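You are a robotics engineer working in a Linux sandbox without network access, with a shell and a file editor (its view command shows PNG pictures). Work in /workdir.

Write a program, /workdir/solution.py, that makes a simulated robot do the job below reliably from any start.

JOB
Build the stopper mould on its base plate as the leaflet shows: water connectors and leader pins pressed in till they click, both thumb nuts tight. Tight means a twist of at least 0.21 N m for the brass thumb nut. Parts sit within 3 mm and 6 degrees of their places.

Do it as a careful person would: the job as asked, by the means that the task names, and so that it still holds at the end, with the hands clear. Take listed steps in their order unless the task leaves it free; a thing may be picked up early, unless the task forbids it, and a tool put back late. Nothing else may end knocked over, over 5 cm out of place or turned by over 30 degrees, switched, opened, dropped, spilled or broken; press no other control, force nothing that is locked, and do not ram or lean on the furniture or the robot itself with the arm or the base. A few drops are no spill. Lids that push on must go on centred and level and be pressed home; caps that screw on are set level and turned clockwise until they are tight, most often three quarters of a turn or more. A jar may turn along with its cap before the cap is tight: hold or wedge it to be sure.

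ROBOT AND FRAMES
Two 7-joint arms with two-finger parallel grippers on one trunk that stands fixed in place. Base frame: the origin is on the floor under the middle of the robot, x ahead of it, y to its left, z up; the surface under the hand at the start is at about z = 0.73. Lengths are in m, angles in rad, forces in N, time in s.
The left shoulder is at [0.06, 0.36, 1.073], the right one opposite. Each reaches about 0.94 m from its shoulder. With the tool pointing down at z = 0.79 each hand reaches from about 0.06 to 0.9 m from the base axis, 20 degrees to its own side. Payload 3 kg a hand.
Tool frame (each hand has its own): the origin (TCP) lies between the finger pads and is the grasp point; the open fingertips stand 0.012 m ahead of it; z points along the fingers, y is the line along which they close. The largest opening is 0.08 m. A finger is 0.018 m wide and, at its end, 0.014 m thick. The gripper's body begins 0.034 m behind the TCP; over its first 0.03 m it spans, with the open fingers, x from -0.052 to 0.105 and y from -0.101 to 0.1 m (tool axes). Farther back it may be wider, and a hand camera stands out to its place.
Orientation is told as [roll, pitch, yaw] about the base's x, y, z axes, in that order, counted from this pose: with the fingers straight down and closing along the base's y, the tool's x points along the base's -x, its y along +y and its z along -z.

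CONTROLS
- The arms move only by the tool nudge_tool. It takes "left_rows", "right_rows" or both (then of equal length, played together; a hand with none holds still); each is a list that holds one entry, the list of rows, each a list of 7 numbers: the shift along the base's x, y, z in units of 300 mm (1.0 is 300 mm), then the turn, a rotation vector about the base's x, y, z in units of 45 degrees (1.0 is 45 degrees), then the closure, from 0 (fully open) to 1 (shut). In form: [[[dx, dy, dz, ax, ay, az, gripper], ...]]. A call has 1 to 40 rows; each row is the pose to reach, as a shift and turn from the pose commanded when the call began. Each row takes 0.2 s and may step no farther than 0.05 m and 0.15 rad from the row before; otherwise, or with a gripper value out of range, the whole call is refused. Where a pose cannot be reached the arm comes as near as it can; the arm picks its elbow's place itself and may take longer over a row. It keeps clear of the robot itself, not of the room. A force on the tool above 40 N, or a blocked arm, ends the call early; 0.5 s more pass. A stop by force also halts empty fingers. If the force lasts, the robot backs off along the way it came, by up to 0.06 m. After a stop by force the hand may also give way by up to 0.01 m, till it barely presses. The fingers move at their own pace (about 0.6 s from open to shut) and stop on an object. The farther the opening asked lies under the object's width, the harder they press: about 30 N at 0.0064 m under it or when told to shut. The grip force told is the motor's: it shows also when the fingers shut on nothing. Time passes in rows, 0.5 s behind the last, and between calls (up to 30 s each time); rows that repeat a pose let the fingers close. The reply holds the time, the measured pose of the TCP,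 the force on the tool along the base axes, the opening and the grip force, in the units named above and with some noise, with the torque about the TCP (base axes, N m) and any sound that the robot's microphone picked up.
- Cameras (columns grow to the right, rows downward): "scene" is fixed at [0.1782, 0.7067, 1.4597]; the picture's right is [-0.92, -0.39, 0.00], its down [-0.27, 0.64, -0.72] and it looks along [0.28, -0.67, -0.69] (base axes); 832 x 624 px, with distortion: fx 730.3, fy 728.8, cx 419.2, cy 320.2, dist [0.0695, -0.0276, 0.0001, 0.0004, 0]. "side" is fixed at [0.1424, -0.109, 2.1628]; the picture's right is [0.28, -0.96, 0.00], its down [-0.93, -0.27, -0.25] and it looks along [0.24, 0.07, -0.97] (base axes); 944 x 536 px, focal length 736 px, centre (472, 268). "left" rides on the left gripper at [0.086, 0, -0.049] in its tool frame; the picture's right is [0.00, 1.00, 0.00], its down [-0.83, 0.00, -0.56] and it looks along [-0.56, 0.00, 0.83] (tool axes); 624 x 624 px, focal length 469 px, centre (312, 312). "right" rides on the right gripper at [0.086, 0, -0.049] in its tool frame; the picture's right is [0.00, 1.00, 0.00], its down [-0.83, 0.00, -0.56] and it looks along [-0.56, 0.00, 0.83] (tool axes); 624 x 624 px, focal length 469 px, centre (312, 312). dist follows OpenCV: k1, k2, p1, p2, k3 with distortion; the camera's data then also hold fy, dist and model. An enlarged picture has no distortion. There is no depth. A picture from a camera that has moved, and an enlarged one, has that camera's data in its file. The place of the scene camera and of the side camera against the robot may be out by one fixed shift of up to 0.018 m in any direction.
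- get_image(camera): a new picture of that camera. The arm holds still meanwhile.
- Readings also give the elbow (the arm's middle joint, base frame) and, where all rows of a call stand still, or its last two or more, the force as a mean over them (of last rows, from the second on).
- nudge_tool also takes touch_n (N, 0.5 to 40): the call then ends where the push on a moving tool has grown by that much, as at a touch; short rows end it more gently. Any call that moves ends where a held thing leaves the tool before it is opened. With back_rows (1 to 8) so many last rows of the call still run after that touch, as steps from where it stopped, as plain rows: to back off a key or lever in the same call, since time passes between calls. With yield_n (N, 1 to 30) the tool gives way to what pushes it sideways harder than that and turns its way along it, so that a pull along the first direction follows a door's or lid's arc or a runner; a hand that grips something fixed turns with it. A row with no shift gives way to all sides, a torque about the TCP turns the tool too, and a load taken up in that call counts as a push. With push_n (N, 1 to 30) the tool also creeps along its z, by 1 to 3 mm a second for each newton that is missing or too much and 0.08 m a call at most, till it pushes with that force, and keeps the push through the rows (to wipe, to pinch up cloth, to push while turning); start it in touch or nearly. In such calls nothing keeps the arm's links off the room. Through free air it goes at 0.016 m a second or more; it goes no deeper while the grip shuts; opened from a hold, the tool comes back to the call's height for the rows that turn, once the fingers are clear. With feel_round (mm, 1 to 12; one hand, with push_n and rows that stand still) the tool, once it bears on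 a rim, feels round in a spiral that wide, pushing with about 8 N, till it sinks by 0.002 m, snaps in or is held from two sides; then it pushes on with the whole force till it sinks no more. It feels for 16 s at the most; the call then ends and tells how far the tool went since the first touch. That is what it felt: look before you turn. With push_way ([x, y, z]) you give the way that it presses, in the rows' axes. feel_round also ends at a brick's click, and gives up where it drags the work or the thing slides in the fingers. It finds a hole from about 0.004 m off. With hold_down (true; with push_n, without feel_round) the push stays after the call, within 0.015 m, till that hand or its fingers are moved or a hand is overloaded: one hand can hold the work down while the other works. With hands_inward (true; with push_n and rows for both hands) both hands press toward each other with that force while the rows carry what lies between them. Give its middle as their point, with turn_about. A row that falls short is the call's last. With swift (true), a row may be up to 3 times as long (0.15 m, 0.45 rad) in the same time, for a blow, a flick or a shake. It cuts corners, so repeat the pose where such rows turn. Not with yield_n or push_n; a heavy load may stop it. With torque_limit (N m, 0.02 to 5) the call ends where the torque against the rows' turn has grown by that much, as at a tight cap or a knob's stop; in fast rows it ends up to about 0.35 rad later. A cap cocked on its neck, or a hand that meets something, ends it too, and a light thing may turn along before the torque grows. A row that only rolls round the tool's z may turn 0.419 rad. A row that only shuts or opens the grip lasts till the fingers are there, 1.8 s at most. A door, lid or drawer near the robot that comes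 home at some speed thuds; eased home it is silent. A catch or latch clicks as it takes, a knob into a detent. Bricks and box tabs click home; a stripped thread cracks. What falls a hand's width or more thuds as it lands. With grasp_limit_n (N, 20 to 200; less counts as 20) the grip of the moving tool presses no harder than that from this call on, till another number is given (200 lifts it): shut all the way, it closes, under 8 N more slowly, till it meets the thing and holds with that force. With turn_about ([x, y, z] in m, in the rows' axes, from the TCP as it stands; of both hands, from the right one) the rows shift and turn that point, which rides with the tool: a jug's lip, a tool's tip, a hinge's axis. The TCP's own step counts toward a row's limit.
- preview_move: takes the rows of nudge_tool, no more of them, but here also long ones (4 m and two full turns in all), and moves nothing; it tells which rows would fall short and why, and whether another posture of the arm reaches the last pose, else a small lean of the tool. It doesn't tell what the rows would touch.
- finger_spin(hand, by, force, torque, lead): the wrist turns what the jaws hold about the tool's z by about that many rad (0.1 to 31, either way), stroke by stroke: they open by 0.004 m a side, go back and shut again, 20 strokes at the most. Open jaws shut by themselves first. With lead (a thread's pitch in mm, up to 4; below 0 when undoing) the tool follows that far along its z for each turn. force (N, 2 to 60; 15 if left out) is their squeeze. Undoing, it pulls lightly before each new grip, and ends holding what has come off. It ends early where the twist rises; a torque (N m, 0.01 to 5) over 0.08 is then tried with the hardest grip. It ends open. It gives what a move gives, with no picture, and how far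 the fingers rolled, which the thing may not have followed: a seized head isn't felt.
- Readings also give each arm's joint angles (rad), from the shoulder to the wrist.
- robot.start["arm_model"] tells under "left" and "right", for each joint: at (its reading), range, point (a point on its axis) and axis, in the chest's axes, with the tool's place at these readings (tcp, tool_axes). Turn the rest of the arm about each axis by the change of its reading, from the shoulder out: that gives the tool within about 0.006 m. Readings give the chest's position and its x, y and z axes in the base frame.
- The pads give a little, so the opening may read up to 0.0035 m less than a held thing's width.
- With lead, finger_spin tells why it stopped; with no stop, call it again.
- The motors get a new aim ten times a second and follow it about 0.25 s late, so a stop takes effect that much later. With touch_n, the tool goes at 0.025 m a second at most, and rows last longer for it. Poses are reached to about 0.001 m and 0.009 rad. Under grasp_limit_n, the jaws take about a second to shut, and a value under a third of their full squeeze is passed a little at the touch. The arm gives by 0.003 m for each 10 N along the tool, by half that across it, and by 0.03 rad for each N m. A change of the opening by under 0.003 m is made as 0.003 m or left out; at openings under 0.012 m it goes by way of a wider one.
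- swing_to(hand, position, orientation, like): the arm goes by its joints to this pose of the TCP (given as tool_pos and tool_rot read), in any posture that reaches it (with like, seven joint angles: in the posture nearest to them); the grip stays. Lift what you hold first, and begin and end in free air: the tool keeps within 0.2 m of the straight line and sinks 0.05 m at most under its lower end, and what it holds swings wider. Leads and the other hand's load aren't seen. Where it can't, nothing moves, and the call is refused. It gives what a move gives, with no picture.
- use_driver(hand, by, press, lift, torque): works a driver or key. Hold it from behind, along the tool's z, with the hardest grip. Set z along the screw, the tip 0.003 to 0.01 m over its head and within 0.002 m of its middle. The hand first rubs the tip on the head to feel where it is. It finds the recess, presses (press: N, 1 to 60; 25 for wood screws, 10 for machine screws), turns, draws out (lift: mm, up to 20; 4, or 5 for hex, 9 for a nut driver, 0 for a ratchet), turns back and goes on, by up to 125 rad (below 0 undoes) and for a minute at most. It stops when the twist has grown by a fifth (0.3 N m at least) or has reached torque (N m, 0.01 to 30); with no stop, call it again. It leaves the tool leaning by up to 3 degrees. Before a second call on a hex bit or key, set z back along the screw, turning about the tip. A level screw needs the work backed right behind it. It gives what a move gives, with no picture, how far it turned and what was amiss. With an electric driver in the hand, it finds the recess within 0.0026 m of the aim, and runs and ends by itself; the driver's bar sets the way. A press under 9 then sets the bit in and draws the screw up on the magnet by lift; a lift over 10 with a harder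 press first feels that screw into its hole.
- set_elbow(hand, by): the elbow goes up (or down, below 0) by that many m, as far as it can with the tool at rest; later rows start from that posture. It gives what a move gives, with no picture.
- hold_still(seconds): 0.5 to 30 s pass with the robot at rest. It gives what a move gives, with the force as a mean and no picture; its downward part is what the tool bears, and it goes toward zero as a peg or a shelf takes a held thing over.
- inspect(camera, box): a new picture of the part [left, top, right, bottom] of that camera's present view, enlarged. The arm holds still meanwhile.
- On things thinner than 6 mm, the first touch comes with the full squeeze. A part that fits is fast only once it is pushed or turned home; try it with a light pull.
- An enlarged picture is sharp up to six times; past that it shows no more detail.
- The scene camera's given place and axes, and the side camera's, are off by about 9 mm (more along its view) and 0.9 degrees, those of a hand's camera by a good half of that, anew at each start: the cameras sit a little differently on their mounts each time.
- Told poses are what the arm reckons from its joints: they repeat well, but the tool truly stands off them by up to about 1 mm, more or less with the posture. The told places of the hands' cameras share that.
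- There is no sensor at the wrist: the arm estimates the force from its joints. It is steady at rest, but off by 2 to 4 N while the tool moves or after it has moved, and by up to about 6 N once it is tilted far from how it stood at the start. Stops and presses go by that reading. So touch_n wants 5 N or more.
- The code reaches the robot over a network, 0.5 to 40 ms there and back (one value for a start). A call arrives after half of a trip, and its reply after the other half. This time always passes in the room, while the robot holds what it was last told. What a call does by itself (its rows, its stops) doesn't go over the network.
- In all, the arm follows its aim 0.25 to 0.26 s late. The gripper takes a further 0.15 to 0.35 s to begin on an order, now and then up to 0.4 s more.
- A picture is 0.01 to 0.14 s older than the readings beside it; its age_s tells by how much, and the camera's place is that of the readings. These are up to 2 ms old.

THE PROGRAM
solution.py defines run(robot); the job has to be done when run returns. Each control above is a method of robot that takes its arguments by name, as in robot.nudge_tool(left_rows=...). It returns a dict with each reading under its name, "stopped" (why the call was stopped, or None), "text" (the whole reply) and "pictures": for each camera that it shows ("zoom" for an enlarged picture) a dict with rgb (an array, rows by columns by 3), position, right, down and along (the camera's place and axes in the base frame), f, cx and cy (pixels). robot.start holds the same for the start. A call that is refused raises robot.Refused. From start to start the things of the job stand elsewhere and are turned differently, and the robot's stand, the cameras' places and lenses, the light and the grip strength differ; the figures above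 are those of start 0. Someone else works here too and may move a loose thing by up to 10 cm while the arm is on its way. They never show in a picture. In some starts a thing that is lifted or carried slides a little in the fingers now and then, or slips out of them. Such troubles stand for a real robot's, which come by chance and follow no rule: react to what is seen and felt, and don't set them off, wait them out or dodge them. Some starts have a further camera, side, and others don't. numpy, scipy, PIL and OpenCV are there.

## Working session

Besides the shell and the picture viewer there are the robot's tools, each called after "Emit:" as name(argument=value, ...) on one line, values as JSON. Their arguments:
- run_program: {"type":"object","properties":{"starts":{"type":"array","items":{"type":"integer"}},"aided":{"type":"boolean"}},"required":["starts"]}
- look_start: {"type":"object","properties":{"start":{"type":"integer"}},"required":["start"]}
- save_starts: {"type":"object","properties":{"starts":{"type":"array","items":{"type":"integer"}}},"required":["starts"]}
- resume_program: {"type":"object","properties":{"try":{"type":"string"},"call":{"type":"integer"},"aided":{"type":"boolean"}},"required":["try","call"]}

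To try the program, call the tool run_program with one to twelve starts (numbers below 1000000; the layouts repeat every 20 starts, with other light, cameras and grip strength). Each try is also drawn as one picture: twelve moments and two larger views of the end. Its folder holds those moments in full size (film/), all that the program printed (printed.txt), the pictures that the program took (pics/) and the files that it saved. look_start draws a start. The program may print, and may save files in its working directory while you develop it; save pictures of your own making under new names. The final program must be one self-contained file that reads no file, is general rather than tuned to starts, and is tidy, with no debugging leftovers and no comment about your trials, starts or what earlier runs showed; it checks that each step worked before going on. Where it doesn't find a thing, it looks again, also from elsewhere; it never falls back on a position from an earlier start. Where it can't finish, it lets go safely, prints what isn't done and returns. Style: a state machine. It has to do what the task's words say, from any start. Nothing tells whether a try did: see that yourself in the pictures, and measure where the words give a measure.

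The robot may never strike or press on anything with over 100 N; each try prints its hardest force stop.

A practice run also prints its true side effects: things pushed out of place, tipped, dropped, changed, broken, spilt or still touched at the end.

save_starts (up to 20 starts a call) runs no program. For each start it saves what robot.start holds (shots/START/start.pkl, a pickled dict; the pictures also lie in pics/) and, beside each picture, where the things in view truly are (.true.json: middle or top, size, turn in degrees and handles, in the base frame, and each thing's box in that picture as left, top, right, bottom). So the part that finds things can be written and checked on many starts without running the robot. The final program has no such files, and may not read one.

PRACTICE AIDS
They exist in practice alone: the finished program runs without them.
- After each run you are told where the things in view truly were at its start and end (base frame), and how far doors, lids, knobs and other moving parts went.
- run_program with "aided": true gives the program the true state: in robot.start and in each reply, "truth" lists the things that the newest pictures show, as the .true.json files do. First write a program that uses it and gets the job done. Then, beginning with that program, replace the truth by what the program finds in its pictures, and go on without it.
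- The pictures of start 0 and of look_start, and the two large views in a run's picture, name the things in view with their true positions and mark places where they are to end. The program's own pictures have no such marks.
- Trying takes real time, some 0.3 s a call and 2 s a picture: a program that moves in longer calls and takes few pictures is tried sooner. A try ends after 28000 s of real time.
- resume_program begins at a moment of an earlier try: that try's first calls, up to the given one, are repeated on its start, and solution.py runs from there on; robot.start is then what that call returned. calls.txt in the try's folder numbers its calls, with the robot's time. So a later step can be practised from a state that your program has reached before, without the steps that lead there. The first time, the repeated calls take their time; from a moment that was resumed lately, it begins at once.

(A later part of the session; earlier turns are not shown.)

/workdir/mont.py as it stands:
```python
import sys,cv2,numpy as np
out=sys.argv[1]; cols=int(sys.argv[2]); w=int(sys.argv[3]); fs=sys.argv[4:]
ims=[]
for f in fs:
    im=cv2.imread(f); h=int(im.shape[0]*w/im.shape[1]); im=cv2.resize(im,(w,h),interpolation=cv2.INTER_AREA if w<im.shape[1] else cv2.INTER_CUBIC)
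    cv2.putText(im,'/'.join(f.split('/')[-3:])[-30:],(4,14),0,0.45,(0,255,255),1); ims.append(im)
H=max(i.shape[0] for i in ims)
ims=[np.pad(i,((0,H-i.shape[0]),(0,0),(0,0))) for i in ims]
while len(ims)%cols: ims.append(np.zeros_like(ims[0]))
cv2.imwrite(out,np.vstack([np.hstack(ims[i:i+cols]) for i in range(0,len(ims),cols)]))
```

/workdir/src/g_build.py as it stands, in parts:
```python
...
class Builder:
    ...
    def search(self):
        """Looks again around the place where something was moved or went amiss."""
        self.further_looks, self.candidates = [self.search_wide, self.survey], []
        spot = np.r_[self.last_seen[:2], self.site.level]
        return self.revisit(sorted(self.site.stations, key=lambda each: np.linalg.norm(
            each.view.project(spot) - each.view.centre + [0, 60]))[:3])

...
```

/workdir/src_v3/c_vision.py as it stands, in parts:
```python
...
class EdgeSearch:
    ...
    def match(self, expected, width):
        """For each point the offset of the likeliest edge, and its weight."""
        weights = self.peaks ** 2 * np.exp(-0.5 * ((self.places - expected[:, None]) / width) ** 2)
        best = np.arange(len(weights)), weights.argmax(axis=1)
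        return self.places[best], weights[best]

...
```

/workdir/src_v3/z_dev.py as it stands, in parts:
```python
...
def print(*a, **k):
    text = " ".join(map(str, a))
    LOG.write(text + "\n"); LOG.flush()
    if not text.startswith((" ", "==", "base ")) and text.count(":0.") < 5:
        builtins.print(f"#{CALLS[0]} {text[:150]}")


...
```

```bash
cd /workdir && cat src/f_plan.py
```

```text
# ---------------------------------------------------------------- planning

LEANS = np.array([0, 15, -15, 30, -30, 45]) * DEG
FINGER_ROOM = 4 * MM
TIP_ROOM = 2.7 * MM
CRUISE = 0.2
SHOVE_GAP = 5 * MM
ARM_BASE = Turned([(0, 105), (500, 105)])
PLATFORM_EDGE = Block((50, 1000, 75))


@dataclass(eq=False)
class Hold:
    """A way to hold a part: the tool's pose in the part's frame, the width between the pads,
    and the slack that each open finger leaves."""

    tool: np.ndarray
    width: float
    cost: float = 0.0
    slack: float = FINGER_ROOM

    @property
    def opening(self):
        return min(self.width + 2 * self.slack, WIDEST)


@dataclass(eq=False)
class Stance:
    """A hand at a part: its hold, where the part then is, and the arm's posture."""

    hand: Hand
    hold: Hold
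    frame: np.ndarray
    posture: np.ndarray
    cost: float

    @property
    def tool(self):
        return self.frame @ self.hold.tool


@dataclass(eq=False)
class Station:
    """A pose of a hand from which the bench was first seen, and that view."""

    hand: Hand
    tool: np.ndarray
    view: View


def holds(thing, for_handover=False):
    """The ways to take a resting thing from above, cheapest first. Those for a handover leave its top free;
    others may take a lying thing askew or by its ends."""
    shape, frame, grip = thing.kind.shape, thing.straightened().frame, thing.kind.grip * MM
    surface = shape.surface()
    heights = carry(frame, surface)[:, 2]
    if thing.lies:
        centre = carry(frame, Z * (shape.height - grip - FINGERTIP if for_handover else shape.height / 2))
        depth = min(FINGERTIP, centre[2] - heights.min() - TIP_ROOM)
        yaw, leans = heading(frame, 2), LEANS
        ways = [(0, x, -x / 6) for x in (0, -4, -8, -12, -17)] if for_handover else [
            (turn + skew, x, abs(x) / 5 + abs(skew) / 10 + (turn % 180 != 0))
            for turn in range(0, 360, 90 if shape.height < WIDEST else 180) for skew in range(-30, 31, 10)
            for x in ((0, 3, -3, 6, -6) if turn % 180 else (0, 6, -6, 12, -12, 19, -19, 29, -29, 38, -38))]
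    else:
        centre, depth = np.r_[thing.middle[:2], heights.max() - grip / 2], grip / 2
        yaw, leans = heading(frame), LEANS[:-1]
        ways = [(0, 0, 0)] if isinstance(shape, Turned) else [
            (turn, x, abs(x) / 12) for turn, half in zip((0, 90), shape.half) for x in (0, 12, -12, 25, -25, 40, -40)
            if abs(x) * MM < 0.65 * half]
    found = []
    for (turn, x, cost), lean in itertools.product(ways, leans):
        rise = 9 * MM * abs(np.sin(lean)) - depth * (1 - np.cos(lean))
        tool = (inverse(frame) @ shift(*centre) @ spin(Z, yaw + turn * DEG)
                @ tool_down((x * MM, 0, rise), 0, lean) @ shift(z=depth - FINGERTIP))
        between = carry(inverse(tool), surface)
        between = between[between[:, 2] < FINGERTIP]
        inner, outer = (between[np.abs(between[:, 0]) < reach * MM, 1] for reach in (7, 11))
        if len(inner) and np.ptp(outer) - np.ptp(inner) < 3 * MM and np.ptp(outer) < WIDEST - 2 * FINGER_ROOM:
            tool = tool @ shift(y=(outer.max() + outer.min()) / 2)
            cost += np.arccos(min(-(thing.frame @ tool)[2, 2], 1)) / (12 * DEG)
            found += [Hold(tool, np.ptp(outer), cost), Hold(tool, np.ptp(outer), cost + 3, FINGER_ROOM / 2)]
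    return sorted(found, key=lambda hold: hold.cost)


def twins(kind, frame):
    """The poses in which a resting part would look the same."""
    thing = Thing(kind, frame)
    if thing.lies:
        return [frame, thing.turned(rotation(Z * np.pi)).frame] if kind.shape.reversible else [frame]
    count = 2 if isinstance(kind.shape, Block) else 18
    return [frame @ spin(Z, 2 * np.pi * i / count) for i in range(count)]


def room(tool, opening, cloud):
    """How far the hand's body and its fingers keep from a cloud of points."""
    boxes = hand_boxes(opening).astype(np.float32)
    local = carry(inverse(tool), cloud).astype(np.float32)
    local = local[np.all((local > [-0.08, -0.12, -0.3]) & (local < [0.13, 0.12, 0.03]), axis=1)]
    beyond = np.maximum(np.abs(local[:, None] - boxes.mean(axis=1)) - np.ptp(boxes, axis=1) / 2, 0)
    distances = np.sqrt(np.einsum("pbk,pbk->pb", beyond, beyond).min(axis=0, initial=1))
    return distances[:len(BODY_BOXES)].min(), distances[len(BODY_BOXES):].min()


def meeting_turn(kind, giving, taking):
    """The turn about a part's axis that gives a second hand's hold most room beside the first, or None."""
    giver = np.vstack([Block((high - low) / MM).surface() + (low + high) / 2 - Z * abs(high - low) / 2
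                       for low, high in np.sort(hand_boxes(giving.width), axis=1)])
    giver = carry(giving.tool, giver)
    turns = [spin(Z, angle * DEG) for angle in range(0, 360, 180 if isinstance(kind.shape, Block) else 90)]
    rooms = np.array([room(turn @ taking.tool, taking.opening, giver) for turn in turns])
    merits = np.where((rooms > [6 * MM, MM]).all(axis=1), rooms[:, 0], 0)
    return turns[merits.argmax()] if merits.any() else None


class Site:
    """What is known of the bench: the assembly, the loose things and the clutter."""

    def __init__(self, base):
        self.base = base
        self.level = base[2, 3] - BASE_PLATE.shape.height
        self.slab = Thing(BASE_PLATE, base @ Assembly.SLAB[1])
        self.built, self.things, self.leads, self.blanks, self.phantoms = [], [], [], [], []
        self.clutter = np.zeros((0, 3))
        self.setbacks, self.stations = [], []
        self.area = None

    @property
    def assembly(self):
        return Assembly([(step.kind.shape, step.place) for step in self.built])

    def mould(self, step=None):
        """The assembly as (shape, pose): as it stands, or as it will when a step comes up."""
        steps = self.built if step is None else STEPS[:STEPS.index(step)]
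        members = Assembly([(each.kind.shape, each.place) for each in steps]).members
        return [(shape, self.base @ frame) for shape, frame in members]

    def solids(self, *without, step=None):
        """Everything whose shape is known, as (shape, pose)."""
        return self.mould(step) + [(thing.kind.shape, thing.frame) for thing in self.things if thing not in without]

    def step_for(self, kind):
        return next(step for step in STEPS[len(self.built):] if step.kind is kind)

    @property
    def known(self):
        """Everything whose place is known, as things."""
        posts = [Thing(Kind("post", shape), self.base @ frame) for shape, frame in Assembly.POSTS]
        return [self.slab, *posts, *(Thing(step.kind, self.base @ step.place) for step in self.built), *self.things]

    def lacks(self, kind):
        """How many things of a kind are not accounted for."""
        return kind.count - sum(each.kind is kind for each in (*self.built, *self.things))

    @property
    def missing(self):
        return [kind for kind in PARTS if self.lacks(kind)]

    def wants(self, thing):
        """Whether a thing is one of the missing ones, and not a known one seen as something else."""
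        return self.lacks(thing.kind) > 0 and not any(
            other.encloses(thing.middle, 2 * MM) or other.kind is thing.kind and thing.encloses(other.middle, 2 * MM)
            for other in self.known + [phantom for phantom in self.phantoms if phantom.kind is thing.kind])

    def trust(self, thing):
        """How far a sighting counts: less where it lies under what the first survey found to be clutter."""
        over = self.clutter[self.clutter[:, 2] > thing.top + 10 * MM, :2]
        return 0.6 if self.area is not None and np.any(np.linalg.norm(over - thing.middle[:2], axis=1) < 6 * MM) else 1.0

    def admit(self, thing):
        if self.wants(thing):
            self.things.append(thing)
            self.clutter = self.clutter[~thing.encloses(self.clutter, 16 * MM)]

    def doubt(self, thing):
        """Makes a thing a lead, the first to be followed up."""
        self.things.remove(thing)
        self.leads.append(Thing(thing.kind, thing.frame, 1.0))

    def update(self, views, upset, earlier=()):
        """Takes in wide views. What they no longer bear out, and where missing things may be, become leads.
        Given earlier views from the same places, missing things are looked for where something has changed."""
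        for thing in [thing for thing in self.things if thing.kind in PARTS]:
            others = solids_near(self.solids(thing), thing.middle)
            corners = carry(thing.frame, thing.kind.shape.corners(0))
            clear = nearest_views([view for view in views if view.shows(corners, others).mean() > 0.7], thing.middle)
            if clear and graded(thing.kind, thing.frame, clear, others).score < PLAUSIBLE:
                self.doubt(thing)
        if not self.missing:
            return
        fresh = [view.since(before) for view, before in zip(views, earlier)] or views
        overview = Overview([view.apart_from(self.solids()) for view in fresh] if upset else fresh, self.level, self.area)
        dev_masks(overview.views)  # DEV
        kinds = [kind for kind in (*PARTS, PIN_RACK, LONG_RACK) if self.lacks(kind)]
        blocks = [lead for kind in kinds if isinstance(kind.shape, Block)
                  for lead in overview.leads(kind, self.known, upset and kind in PARTS)]
        for lead in sorted(blocks, key=by_score, reverse=True):
            if lead.score > (SURE if not upset or lead.kind not in PARTS else 1):
                self.admit(lead)
        for rack, pocket in itertools.product([thing for thing in self.things if thing.kind is PIN_RACK], PIN_POCKETS):
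            pin = settle(Thing(EJECTOR_PIN, rack.frame @ pocket), views, 2 * MM, [(rack.kind.shape, rack.frame)])
            if pin.score > PLAUSIBLE:
                self.admit(pin)
            elif pin.score > FAINT:
                self.leads.append(Thing(EJECTOR_PIN, pin.frame, SURE))
        self.leads += blocks + [lead for kind in kinds if isinstance(kind.shape, Turned) and self.lacks(kind)
                                for lead in overview.leads(kind, self.known, upset)]

    def next_leads(self):
        """Takes the likeliest lead off the list, with the others at that spot. Spots that drew a blank come later."""
        self.leads = sorted((lead for lead in self.leads if self.wants(lead)),
                            key=lambda lead: -lead.score * self.trust(lead) * 0.6 ** sum(map(lead.matches, self.blanks)))
        same = [lead for lead in self.leads if lead.matches(self.leads[0])]
        self.leads = [lead for lead in self.leads if lead not in same]
        return same[:3]

    def base_in(self, view, step, frame):
        """The base plate's pose as one view has it; the step's part at its pose is in the way."""
        ways = freedoms([(X, MM), (Y, MM), (Z, 0.5 * MM)], [(Z, 0.003)])
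        return fit(self.assembly, self.base, [view], ways, 2 * MM, [(step.kind.shape, frame)],
                   carry(self.base, step.place[:3, 3]))

    def seating(self, step, view):
        """The step's part as a view shows it on its guides, and its height above its place."""
        shape = step.kind.shape
        base = self.base_in(view, step, self.base @ step.place)
        others = [(member, base @ frame) for member, frame in self.assembly.members]
        seat = base @ step.place

        def merit(frame):
            return support(shape, frame, [view], 0.5 * MM, others)[0] - 0.05 * (frame[2, 3] - seat[2, 3] > 2 * MM)

        ways = freedoms([(X, 0.3 * MM), (Y, 0.3 * MM), (Z, MM)], [(X, 0.02), (Y, 0.02), (Z, 0.01)])
        found = max((fit(shape, seat @ shift(z=rise * MM), [view], ways, 2 * MM, others)
                     for rise in range(0, int(step.mouth - step.z) + 3, 3)), key=merit)
        dev_view("check", view, [(shape, found)], f"score {merit(found):.2f} shift {(found[:3, 3] - seat[:3, 3]) * 1e3} tilt {gap(found, seat)[1] / DEG:.1f} base {(seat - self.base @ step.place)[:3, 3] * 1e3}", others)  # DEV
        frame = faced(Thing(step.kind, found), [view], others).frame
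        return Thing(step.kind, self.base @ inverse(base) @ frame, merit(frame)), found[2, 3] - seat[2, 3]

    def add_clutter(self, points):
        """Takes in points seen on other things, with the columns under them."""
        cell = 8 * MM
        columns = [points[points[:, 2] > self.level + drop] - Z * drop for drop in np.arange(0, 0.1, cell)]
        self.clutter = np.unique(np.rint(np.vstack([self.clutter, *columns]) / cell), axis=0) * cell

    @contextlib.contextmanager
    def risking(self, hand, tool):
        """Notes a hand's pose as a setback, unless what is done there goes well."""
        self.setbacks.append((hand, tool))
        yield
        self.setbacks.pop()

    def penalty(self, hand, tool):
        """What speaks against a hand's pose, after troubles at that spot."""
        gaps = [gap(tool, failed) for each, failed in self.setbacks if each is hand]
        return sum(1.5 + 3 * (angle < 0.25) for distance, angle in gaps if distance < 0.03)

    def cloud(self, *without, step=None):
        solids = self.solids(*without, step=step)
        return np.vstack([self.clutter] + [carry(frame, shape.surface()) for shape, frame in solids])

    def cruise(self, start, end, hang=0.0):
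        """The height at which the tool passes over everything between two poses."""
        cloud = self.cloud()
        a, way = start[:2, 3], end[:2, 3] - start[:2, 3]
        along = np.clip((cloud[:, :2] - a) @ way / (way @ way + 1e-9), 0, 1)
        near = np.linalg.norm(cloud[:, :2] - a - along[:, None] * way, axis=1) < 0.16
        return max(cloud[near, 2].max(initial=0) + 0.05 + hang, self.level + CRUISE)

    def free_spots(self, thing, avoid=None):
        """Roomy poses among the parts for a thing, the best first, and if asked well away from another."""
        shape, straight = thing.kind.shape, thing.straightened().frame
        foot = np.r_[thing.middle[:2], carry(straight, shape.corners(0))[:, 2].min()]
        spots = np.array(list(itertools.product(*map(np.arange, self.area.min(axis=0), self.area.max(axis=0), (0.015, 0.015)))))
        limits = np.array([cv2.pointPolygonTest(self.area, spot, True) for spot in spots]) - shape.half.max() / 2
        if avoid is not None:
            limits = np.minimum(limits, np.linalg.norm(spots - avoid.middle[:2], axis=1) - 0.15)
        spots, limits = spots[limits > 0], limits[limits > 0]
        taken = cKDTree(np.unique(self.cloud(thing)[:, :2].round(2), axis=0))
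        options = []
        for yaw in np.arange(8 if thing.lies else 4 if thing.has_heading else 1) * np.pi / 4:
            turned = spin(Z, yaw) @ shift(*-foot) @ straight
            covered = np.unique(carry(turned, shape.surface())[:, :2].round(2), axis=0)
            space = np.minimum(taken.query(spots[:, None] + covered)[0].min(axis=1, initial=0.05), limits + 0.01)
            merits = (space - 0.06 * np.linalg.norm(spots - thing.middle[:2], axis=1)
                      - 0.12 * np.maximum(self.base[0, 3] - 0.05 - spots[:, 0], 0))
            chosen = []
            for i in np.argsort(-merits):
                if space[i] > 0.01 and len(chosen) < 4 and all(np.linalg.norm(spots[i] - spots[k]) > 0.05 for k in chosen):
                    chosen.append(i)
            options += [(merits[i], shift(*spots[i], self.level) @ turned) for i in chosen]
        return [frame for _, frame in sorted(options, key=lambda option: -option[0])]


class Planner:
    """Chooses hands, holds and postures that keep clear of everything on the site."""

    def __init__(self, site, hands):
        self.site, self.hands, self.accessible = site, hands, []
        self.body = np.vstack([carry(shift(*hand.arm.points[0, :2], 0.7), ARM_BASE.surface()[::15]) for hand in hands]
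                              + [carry(shift(0.1, 0, 0.7), PLATFORM_EDGE.surface()[::9])])

    def stances(self, kind, hold, frame, cloud, rises=(0.0,), alike=True):
        """For each hand the best stance at a part, if need be some way above its pose."""
        cloud = np.vstack([cloud, self.body])
        cloud = cloud[np.linalg.norm(cloud[:, :2] - frame[:2, 3], axis=1) < 0.24]
        best = {}
        for twin in twins(kind, frame) if alike else [frame]:
            for rise in rises:
                tool = shift(z=rise) @ twin @ hold.tool
                body, fingers = room(tool, hold.opening, cloud)
                if np.all(np.minimum((body, fingers), lowest_corners(tool, hold.opening) - self.site.level) > (3 * MM, 0.5 * MM)):
                    break
            else:
                continue
            cost = rise / (10 * MM) + 2 * max(1 - body / (15 * MM), 0) + 3 * max(1 - fingers / (5 * MM), 0)
            for hand in self.hands:
                if hand in best and best[hand].cost <= cost:
                    continue
                posture = hand.arm.solve(tool)
                if (posture is None or hand.arm.room(posture, cloud) < 0.015
                        or hand.arm.follow(raised(tool, self.site.level + CRUISE + 0.04), posture) is None):
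                    continue
                total = cost + 2 * hand.arm.strain(posture) + self.site.penalty(hand, tool)
                if hand not in best or total < best[hand].cost:
                    best[hand] = Stance(hand, hold, shift(z=rise) @ twin, posture, total)
        return best

    def placings(self, step, hold, cloud):
        """The stances that bring a part to its place, or so far onto its guides that it slides down them."""
        rises = np.arange(0, step.mouth - step.z - 6 if step.finish == "lay" else 0, 2) * MM
        return self.stances(step.kind, hold, self.site.base @ step.place, cloud, rises if len(rises) else (0.0,))

    def direct(self, thing, step, cloud):
        """The stances for taking an upright part and placing it with the same hand."""
        best, lowest = None, np.inf
        for hold in holds(thing):
            if hold.cost + 1.5 > lowest:
                break
            takings = self.stances(thing.kind, hold, thing.frame, cloud)
            placings = self.placings(step, hold, cloud) if takings else {}
            for hand in takings.keys() & placings.keys():
                cost = hold.cost + takings[hand].cost + placings[hand].cost
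                if cost < lowest:
                    best, lowest = (takings[hand], placings[hand]), cost
        return best, lowest

    def via_handover(self, thing, step, cloud):
        """The stances for taking a part with one hand and placing it with the other."""
        best, lowest, placings = None, np.inf, {}
        upright = [hold for hold in holds(Thing(thing.kind, pose())) if hold.tool[2, 2] < -0.999]
        for hold in holds(thing, True):
            if hold.cost + 1.5 > lowest:
                break
            for taking in self.stances(thing.kind, hold, thing.frame, cloud).values():
                other = next((other for other in upright if meeting_turn(thing.kind, hold, other) is not None), None)
                if other is not None and other not in placings:
                    placings[other] = self.placings(step, other, cloud)
                for placing in placings.get(other, {}).values():
                    cost = 1 + hold.cost + other.cost + taking.cost + placing.cost
                    if placing.hand is not taking.hand and cost < lowest:
                        best, lowest = (taking, placing), cost
        return best, lowest

    def meeting(self, giver, giving, taker, taking):
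        """The pose of a part at which two hands hold it with ease; their tools are given in its frame."""
        apart = unit(giving[:3, 2] - taking[:3, 2])
        options = []
        for roll in np.arange(12) * np.pi / 6:
            frame = (shift(0.45, 0, self.site.level + 0.28) @ spin(Y, roll)
                     @ pose(align(apart, -giver.sign * Y)) @ shift(*-giving[:3, 3]))
            tools = frame @ giving, frame @ taking
            postures = [hand.arm.solve(tool) if tool[2, 2] < 0.1 else None for hand, tool in zip((giver, taker), tools)]
            if all(posture is not None for posture in postures):
                options.append((giver.arm.strain(postures[0]) + taker.arm.strain(postures[1]), frame))
        if not options:
            raise Trouble("the hands cannot meet")
        return min(options, key=lambda option: option[0])[1]

    def plan(self, thing, without=None):
        """The stances for taking and for placing a thing when its turn comes, or None, and their cost."""
        step = self.site.step_for(thing.kind)
        cloud = self.site.cloud(without or thing, step=step)
        return self.direct(thing, step, cloud) if thing.stands else self.via_handover(thing, step, cloud)

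    def resting(self, thing, hold, hand, avoid=None):
        """The stance that sets a held thing down on a free spot where it is easy to take again."""
        cloud, options = self.site.cloud(thing), []
        for frame in self.site.free_spots(thing, avoid):
            stance = self.stances(thing.kind, hold, frame, cloud).get(hand)
            again, cost = self.plan(Thing(thing.kind, frame), thing) if stance else (None, None)
            options += [(stance.cost + cost, stance)] if again else []
            if len(options) == 4:
                break
        return min(options, key=lambda option: option[0])[1] if options else None

    def inward(self, thing, stance):
        """A round part that drops near the bench's edge may roll off it, so it is kept low till it is beside the mould.

        Returns the tool's poses for that; none where the part is safe or the way is not clear."""
        site, hand, shape = self.site, stance.hand, thing.kind.shape
        ahead, across = site.base[:2, 3] - thing.middle[:2]
        if isinstance(shape, Block) or ahead < 0.05 or site.slab.encloses(thing.middle * [1, 1, 0] + Z * site.level, MM):
            return []
        side = hand.sign if abs(across) < 0.1 else -np.sign(across)
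        way = np.array([ahead, across + side * max(abs(across), 0.24), 0])
        cloud = np.vstack([site.cloud(thing), self.body])
        cloud = cloud[np.linalg.norm((cloud - thing.middle - way / 2)[:, :2], axis=1) < np.linalg.norm(way) / 2 + 0.15]
        swept = np.vstack([cloud - way * share for share in np.linspace(0, 1, 20)])
        under = swept[np.linalg.norm((swept - thing.middle)[:, :2], axis=1) < shape.half.max() + 0.02, 2]
        for rise in np.arange(under.max(initial=site.level + 0.028) + 0.012 - site.level, 0.12, 0.01):
            tools = [shift(*way * share + Z * rise) @ stance.tool for share in (0, 0.5, 1)]
            if min(room(tools[0], stance.hold.width, swept)) > 0.012:
                postures = [hand.arm.follow(tool, stance.posture) for tool in tools]
                return tools[::2] if all(posture is not None and hand.arm.strain(posture) < 3 for posture in postures) else []
        return []

    def takings(self, thing, cloud):
        """A few of the best stances for taking a thing anyhow."""
        found = []
        for hold in holds(thing):
            if len(found) >= 3 and hold.cost + 1 > found[2].cost + found[2].hold.cost:
                break
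            found += self.stances(thing.kind, hold, thing.frame, cloud).values()
            found.sort(key=lambda stance: stance.cost + stance.hold.cost)
        return found[:3]

    def aside(self, thing, avoid=None):
        """The stances for moving a thing to a better spot, or None."""
        for taking in self.takings(thing, self.site.cloud(thing)):
            placing = self.resting(thing, taking.hold, taking.hand, avoid)
            if placing is not None:
                return taking, placing
        return None

    def shoving(self, thing):
        """The stance of shut fingers behind a thing, and the way to push it to where it can be taken; or None."""
        site, shape = self.site, thing.kind.shape
        cloud, surface = site.cloud(thing), carry(thing.frame, shape.surface())
        others = [other for other in site.known if other is not thing]
        clutter = cKDTree(site.clutter)
        yaw = heading(thing.frame, 2 if isinstance(shape, Turned) else 0)
        ways = [spin(Z, yaw + (turn + skew) * DEG)[:3, 0] for skew in (0, 5, -5, 12, -12)
                for turn in ((0, 180) if isinstance(shape, Turned) else (0, 180, 90, 270))]
        for distance in np.arange(0.02, 0.17, 0.02):
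            ways = [way for way in ways if clutter.query(surface + way * distance)[0].min() > 4 * MM
                    and cv2.pointPolygonTest(site.area, (thing.middle + way * distance)[:2], True) > -0.03
                    and not any(other.encloses(surface + way * distance, -1.5 * MM).any() for other in others)]
            for way in ways:
                stance = self.behind(thing, way, distance, cloud)
                if stance and all(self.takings(Thing(thing.kind, shift(*way * (distance + more)) @ thing.frame), cloud)
                                  for more in (-0.012, 0, 0.012)):
                    return stance, way * (distance + SHOVE_GAP)
        return None

    def behind(self, thing, way, distance, cloud):
        """The best stance from which shut fingers have a clear run to push a thing along, or None."""
        surface = carry(thing.frame, thing.kind.shape.surface())
        rear = surface[surface @ way < (surface @ way).min() + 5 * MM].mean(axis=0)
        rear = np.r_[(rear - way * ((rear - surface) @ way).max())[:2], self.site.level + FINGERTIP + TIP_ROOM]
        swept = np.vstack([cloud - way * moved for moved in np.linspace(0, distance + SHOVE_GAP, 6)])
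        found = []
        for quarter, aside in itertools.product(range(4), (0, 4, -4, 8, -8)):
            place = rear - way * (SHOVE_GAP + (9, 14)[quarter % 2] * MM) + np.cross(Z, way) * aside * MM
            tool = tool_down(place, np.arctan2(way[1], way[0]) + quarter * np.pi / 2)
            hold = Hold(inverse(thing.frame) @ tool, 0.0, abs(aside) / 4, 0.0)
            found += self.stances(thing.kind, hold, thing.frame, swept, alike=False).values()
        return min(found, key=lambda stance: stance.cost + stance.hold.cost, default=None)

    def tapping(self, thing, step):
        """The best stance from which shut fingers press on the high end of a plate cocked on its guides, or None."""
        shape, cloud = thing.kind.shape, self.site.cloud()
        spots = np.array([(x, y, 0) for x in np.linspace(-1, 1, 7) for y in (-1, 0, 1)]) * (shape.half - 9 * MM) + Z * shape.height
        heights = carry(thing.frame, spots)[:, 2]
        found = []
        for spot, height in itertools.compress(zip(spots, heights), heights > heights.mean()):
            for quarter, lean in itertools.product(range(4), LEANS[LEANS >= 0]):
                tool = tool_down(spot + Z * 9 * MM * np.sin(lean), quarter * np.pi / 2, lean) @ shift(z=-FINGERTIP)
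                cost = (heights.max() - height) / MM + abs(spot[1]) / (10 * MM) + lean / (12 * DEG)
                found += self.stances(thing.kind, Hold(tool, 0.0, cost, 0.0), self.site.base @ step.place, cloud, alike=False).values()
        return min(found, key=lambda stance: stance.cost + stance.hold.cost, default=None)

    def foresight(self):
        """A part that the growing mould would shut in, with the stances for moving it away; or None."""
        site = self.site
        parts = [thing for thing in site.things if thing.kind in PARTS]
        for thing in parts:
            step = site.step_for(thing.kind)
            if step is STEPS[len(site.built)] or thing in self.accessible or not site.slab.encloses(thing.middle, 0.12):
                continue
            if self.takings(thing, site.cloud(*parts, step=step)):
                self.accessible.append(thing)
            elif stances := self.aside(thing):
                return thing, stances
        return None

    def clearing(self, things):
        """What to move first so that one of these things can be put in: itself, or a part in its way.

        Returns that thing and its stances, or None."""
        for thing in things:
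            stances = self.aside(thing)
            if stances is not None:
                return thing, stances
        pairs = [(np.linalg.norm(carry(other.frame, other.kind.shape.surface()) - thing.middle, axis=1).min(), thing, other)
                 for thing in things for other in self.site.things
                 if other is not thing and other.kind in PARTS and other.kind is not EJECTOR_PIN]
        for distance, thing, other in sorted(pairs, key=lambda pair: pair[0]):
            stances = self.aside(other, thing) if distance < 0.12 else None
            if stances is not None:
                return other, stances
        return None
```

```bash
cd /workdir && python3 mont.py v/m1.png 2 640 runs/032_start59/dev_0322_exam.jpg runs/032_start59/dev_0299_check.jpg runs/032_start54/dev_044*_exam.jpg $(ls runs/032_start54/dev_04[0-2]*_exam.jpg | tail -1); sed -n '/#31[0-9]/,/#44[5-9]/p' runs/032_start54/log.txt | cut -c1-230 | head -90
```

```text
  - #315 examine
base [560.42  10.17 745.24] 89.95873622383124 clutter 11167
rrp:0.94 rb:0.91 lr:0.86 rb:0.86 scp:0.86 pr:0.81 ep:0.81 ep:0.75 ep:0.77 rs:0.97 tn:0.96 tn:0.96 rs:0.96 cc:0.93 cc:0.92 cc:0.93 lp:0.89 lp:0.80 bcp:0.60
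== #315 take 3 ejector pin right>right aside=False
    #319 take: score 0.89 edges 0.89 moved [-0.51  0.51  0.  ] turn 0.0
    #321 t=539 nudge_tool right {'touch_n': 8} z=0.8165 F=[0.0, -0.7, 0.0] w=0.0157 g=0.1  
    #322 t=540 nudge_tool right {} z=0.8166 F=[0.5, -0.9, 0.1] w=0.0074 g=30.0  
    #323 t=542 nudge_tool right {'touch_n': 20} z=0.8463 F=[-0.1, -0.7, 0.4] w=0.0 g=23.4 the held thing left the tool; the commanded pose is now the measured one 
take: the right hand was held up (stopped in row 7 (right hand): the held thing left the tool; the commanded pose is now the measured one)
  - #323 recover
    #324 t=543 nudge_tool right {} z=0.8463 F=[-0.4, -0.8, 0.3] w=0.0079 g=0.0  
  - #325 search
  - #333 examine
base [560.42  10.17 745.24] 89.95873622383124 clutter 11167
rrp:0.94 rb:0.91 lr:0.86 rb:0.86 scp:0.86 pr:0.81 ep:0.81 ep:0.75 rs:0.97 tn:0.96 tn:0.96 rs:0.96 cc:0.93 cc:0.92 cc:0.93 lp:0.89 lp:0.80 bcp:0.60 ep:0.74
== #333 take 3 ejector pin right>right aside=False
    #336 take: score 0.90 edges 0.90 moved [0.04 0.73 0.  ] turn 0.0
    #338 t=564 nudge_tool right {'touch_n': 8} z=0.8165 F=[-0.3, -1.1, -0.1] w=0.0164 g=0.0  
    #339 t=565 nudge_tool right {} z=0.8165 F=[-0.2, -1.3, -0.1] w=0.0074 g=30.2  
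    #340 t=567 nudge_tool right {'touch_n': 20} z=0.8461 F=[-0.8, -0.7, -1.3] w=0.0074 g=30.0  
  - #340 carry_over
    #343 t=576 nudge_tool right {'touch_n': 8} z=0.8551 F=[-1.6, -0.9, 0.0] w=0.0074 g=29.7  
  - #343 insert
    #344 held: near 0.74 far 0.74 [0.49 0.51] shift [ 0.41 -0.25 -0.12] turn 0.5
    #346 t=580 nudge_tool right {'touch_n': 10} z=0.8353 F=[-0.5, -1.4, 0.8] w=0.0074 g=30.1  
    short -0.3
  - #346 let_go
    #347 t=581 nudge_tool right {} z=0.8341 F=[-0.2, -1.7, 0.5] w=0.0164 g=0.0  
  - #348 check
    #349 check: score 0.85 shift [ 0.22 -0.12 -0.65] tilt 0.1 base [ 0.09 -0.02 -0.2 ]
== #349 take 4 ejector pin right>right aside=False
    #353 take: score 0.89 edges 0.89 moved [-0.61  0.34  0.  ] turn 0.0
    #355 t=593 nudge_tool right {'touch_n': 8} z=0.8164 F=[-0.7, -0.8, 0.5] w=0.0164 g=0.1  
    #356 t=594 nudge_tool right {} z=0.8165 F=[-0.8, -0.7, 0.6] w=0.0072 g=29.8  
    #357 t=596 nudge_tool right {'touch_n': 20} z=0.846 F=[-0.7, -0.9, -0.4] w=0.0072 g=30.6  
  - #357 carry_over
    #360 t=605 nudge_tool right {'touch_n': 8} z=0.8552 F=[-0.2, -1.3, -0.6] w=0.0072 g=29.8  
  - #360 insert
    #361 held: near 0.60 far 0.66 [3.92 0.26] shift [-0.4  -0.72 -0.22] turn 0.4
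    #363 t=609 nudge_tool right {'touch_n': 10} z=0.8351 F=[-1.0, -0.3, 1.4] w=0.0072 g=30.1  
    short -0.6
  - #363 let_go
    #364 t=610 nudge_tool right {} z=0.8351 F=[-0.7, -0.4, 0.8] w=0.0162 g=0.0  
  - #365 check
    #366 check: score 0.80 shift [ 0.02 -0.04 -0.29] tilt 0.4 base [0.08 0.04 0.27]
== #366 take 5 ejector pin right>right aside=False
    #370 take: score 0.89 edges 0.88 moved [0.41 1.42 0.  ] turn 0.0
    #372 t=620 nudge_tool right {'touch_n': 8} z=0.8166 F=[-0.2, -1.3, -0.5] w=0.0162 g=0.0  
    #373 t=621 nudge_tool right {} z=0.8165 F=[-0.3, -1.1, -0.2] w=0.0074 g=29.9  
    #374 t=623 nudge_tool right {'touch_n': 20} z=0.8467 F=[-0.1, -1.0, -2.0] w=0.0074 g=30.1  
  - #374 carry_over
    #376 t=626 swing_to right {} z=1.0105 F=[-1.8, -0.3, -1.8] w=0.0 g=21.8 the held thing left the tool; the commanded pose is now the measured one {'heard': 'thud'}
carry_over: the right arm's swing was cut short (stopped (right hand): the held thing left the tool; the commanded pose is now the measured one)
  - #376 recover
    #378 t=628 nudge_tool right {} z=1.0101 F=[0.7, -1.2, -0.5] w=0.0079 g=0.0  
  - #380 search
  - #388 examine
    #395 exam: ejector pin lead 1.00 score 0.15 at [ 690.28 -256.9   789.24] rise 1.00 moved [-0.52 -0.85 11.  ]
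    #402 exam: ejector pin lead 0.36 score 0.80 at [765.86  82.54 734.83] rise -0.04 moved [-1.71 -6.9   0.  ]
base [560.42  10.17 745.24] 89.95873622383124 clutter 11033
rrp:0.94 rb:0.91 lr:0.86 rb:0.86 scp:0.86 pr:0.81 rs:0.97 tn:0.96 tn:0.96 rs:0.96 cc:0.93 cc:0.92 cc:0.93 lp:0.89 lp:0.80 bcp:0.60 ep:0.80
== #402 take 5 ejector pin left>left aside=True
    #405 take: score 0.94 edges 0.94 moved [0.55 0.21 0.  ] turn 0.1
    #407 t=687 nudge_tool left {'touch_n': 8} z=0.7782 F=[-2.5, -0.5, 3.1] w=0.0481 g=0.1  
    #408 t=689 nudge_tool left {} z=0.7783 F=[-2.3, -0.5, 2.9] w=0.04 g=29.9  
    #409 t=690 nudge_tool left {'touch_n': 20} z=0.8081 F=[-1.8, -1.8, -2.0] w=0.04 g=30.1  
  - #409 set_aside
    #412 t=694 nudge_tool left {} z=0.8907 F=[-1.2, -1.5, 0.5] w=0.0241 g=0.0 the held thing left the tool; the commanded pose is now the measured one {'heard': 'thud'}
set_aside: the left hand was held up (stopped in row 4 (left hand): the held thing left the tool; the commanded pose is now the measured one)
  - #412 recover
    #413 t=695 nudge_tool left {} z=0.8911 F=[-0.4, -0.6, 0.1] w=0.0 g=21.5  
    #414 t=696 nudge_tool left {} z=0.8911 F=[-0.4, -0.6, 0.2] w=0.0079 g=0.0  
  - #415 search
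  - #422 examine
    #428 exam: riser block lead 1.00 score 0.95 at [677.65 233.14 753.86] rise 1.00 moved [-12.25  23.32  -0.38]
base [560.42  10.17 745.24] 89.95873622383124 clutter 11033
rrp:0.94 lr:0.86 rb:0.86 scp:0.86 pr:0.81 rs:0.97 tn:0.96 tn:0.96 rs:0.96 cc:0.93 cc:0.92 cc:0.93 lp:0.89 lp:0.80 bcp:0.60 ep:0.80 rb:0.95
  - #428 shove
shove: there is no way to take the ejector pin
  - #428 recover
  - #430 search
  - #437 examine
    #444 exam: ejector pin lead 1.00 score 0.82 at [765.8   82.75 734.83] rise -0.04 moved [-0.07  0.21  0.  ]
base [560.42  10.17 745.24] 89.95873622383124 clutter 11032
rrp:0.94 lr:0.86 rb:0.86 scp:0.86 pr:0.81 rs:0.97 tn:0.96 tn:0.96 rs:0.96 cc:0.93 cc:0.92 cc:0.93 lp:0.89 lp:0.80 bcp:0.60 rb:0.95 ep:0.82
  - #444 shove
shove: there is no way to take the ejector pin
  - #444 recover
  - #446 search
```

View /workdir/v/m1.png

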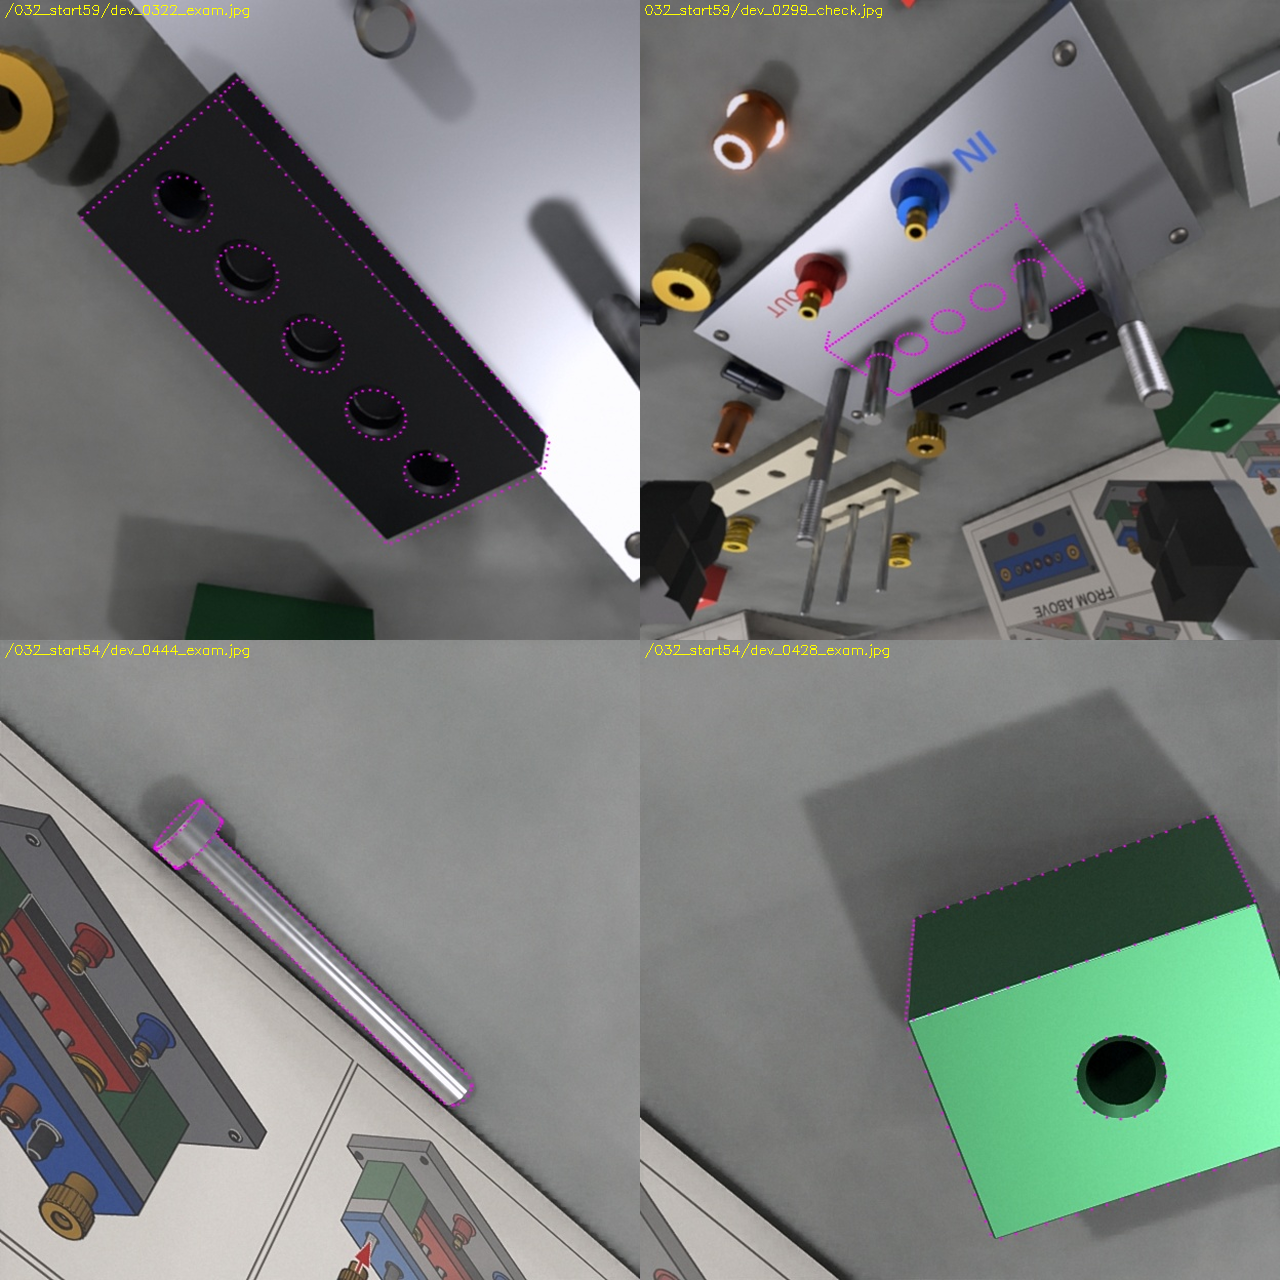

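```bash
cd /workdir && sed -n '/== #62[0-9] take/,/#661/p' runs/032_start56/log.txt | cut -c1-200 | head -24; cat > slips.py <<'EOF'
import glob,re
for d in sorted(glob.glob('runs/02[6789]_*')+glob.glob('runs/03[2-9]_*')):
    try: L=open(d+'/log.txt').read().splitlines()
    except: continue
    kind=state=None; tg=None; out=[]
    for l in L:
        m=re.match(r'== #(\d+) take \d+ (.*) (\w+>\w+) aside=(\w+)',l)
        if m: kind=m[2]+('*' if m[4]=='True' else ''); state='take'
        m=re.match(r'  - #\d+ (\w+)',l)
        if m: state=m[1]
        if l.startswith('    #') and 'held thing left' in l:
            out.append(f"{kind}/{state}/{(float(re.search(r' z=([0-9.]+)',l)[1])-0.73)*1e3:.0f}")
    if out: print(d[5:],'; '.join(out))
EOF
python3 slips.py
```

```text
== #628 take 19 thumb nut right>right aside=False
    #631 take: score 0.88 edges 0.88 moved [0.36 0.31 0.  ] turn 0.0
    #633 t=1359 nudge_tool right {'touch_n': 8} z=0.7604 F=[0.6, 0.5, 0.7] w=0.0358 g=0.1  
    #634 t=1361 nudge_tool right {} z=0.7597 F=[0.5, 0.0, 1.6] w=0.0275 g=24.7  
    #635 t=1363 nudge_tool right {'touch_n': 20} z=0.7903 F=[-0.7, 0.0, -0.1] w=0.0 g=19.8 the held thing left the tool; the commanded pose is now the measured one 
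take: the right hand was held up (stopped in row 7 (right hand): the held thing left the tool; the commanded pose is now the measured one)
  - #635 recover
    #636 t=1364 nudge_tool right {} z=0.7903 F=[-0.8, -0.1, -0.1] w=0.008 g=0.0  {'heard': 'thud'}
  - #637 search
  - #647 examine
    #654 exam: thumb nut lead 1.00 score 0.00 at [220.65   5.23 742.82] rise 1.00 moved [ 0.24 -0.31  0.  ]
    #661 exam: thumb nut lead 0.22 score 0.10 at [433.82 128.55 781.65] rise 0.30 moved [-7.85  1.99  0.  ]
026_start30 leader pin*/set_aside/53
026_start34 copper core/carry_over/206
027_start21 return spring/carry_over/266; blue clamp plate/carry_over/234
027_start23 red retainer plate/take/43; thumb nut/take/57
027_start25 copper core/carry_over/188
027_start26 ejector pin/take/116
027_start28 blue connector/hand_over/199; black ejector plate/carry_over/231
027_start29 ejector pin/carry_over/254; red retainer plate/carry_over/217
027_start36 blue connector/insert/72; black ejector plate/carry_over/234; ejector pin/carry_over/130
028_start20 red connector*/set_aside/195
028_start31 blue clamp plate/carry_over/152
028_start37 red retainer plate/carry_over/211; return spring/take/57; return spring/finish/244
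029_start40 red connector*/set_aside/159; ejector pin/carry_over/280; red retainer plate/carry_over/144
029_start41 return spring/take/50
029_start42 blue connector/carry_over/133; leader pin/carry_over/262
029_start46 ejector pin/carry_over/263
029_start49 blue clamp plate/take/41
032_start51 black ejector plate/insert/51; return spring/take/99; leader pin/hand_over/223; copper core/carry_over/229
032_start54 blue connector/take/43; ejector pin/take/116; ejector pin/carry_over/280; ejector pin*/set_aside/161
032_start55 blue connector/take/81; thumb nut/take/99
032_start56 thumb nut/take/60
032_start58 blue connector/carry_over/225; ejector pin/carry_over/289
032_start59 blue connector*/set_aside/45; black ejector plate/insert/86
```

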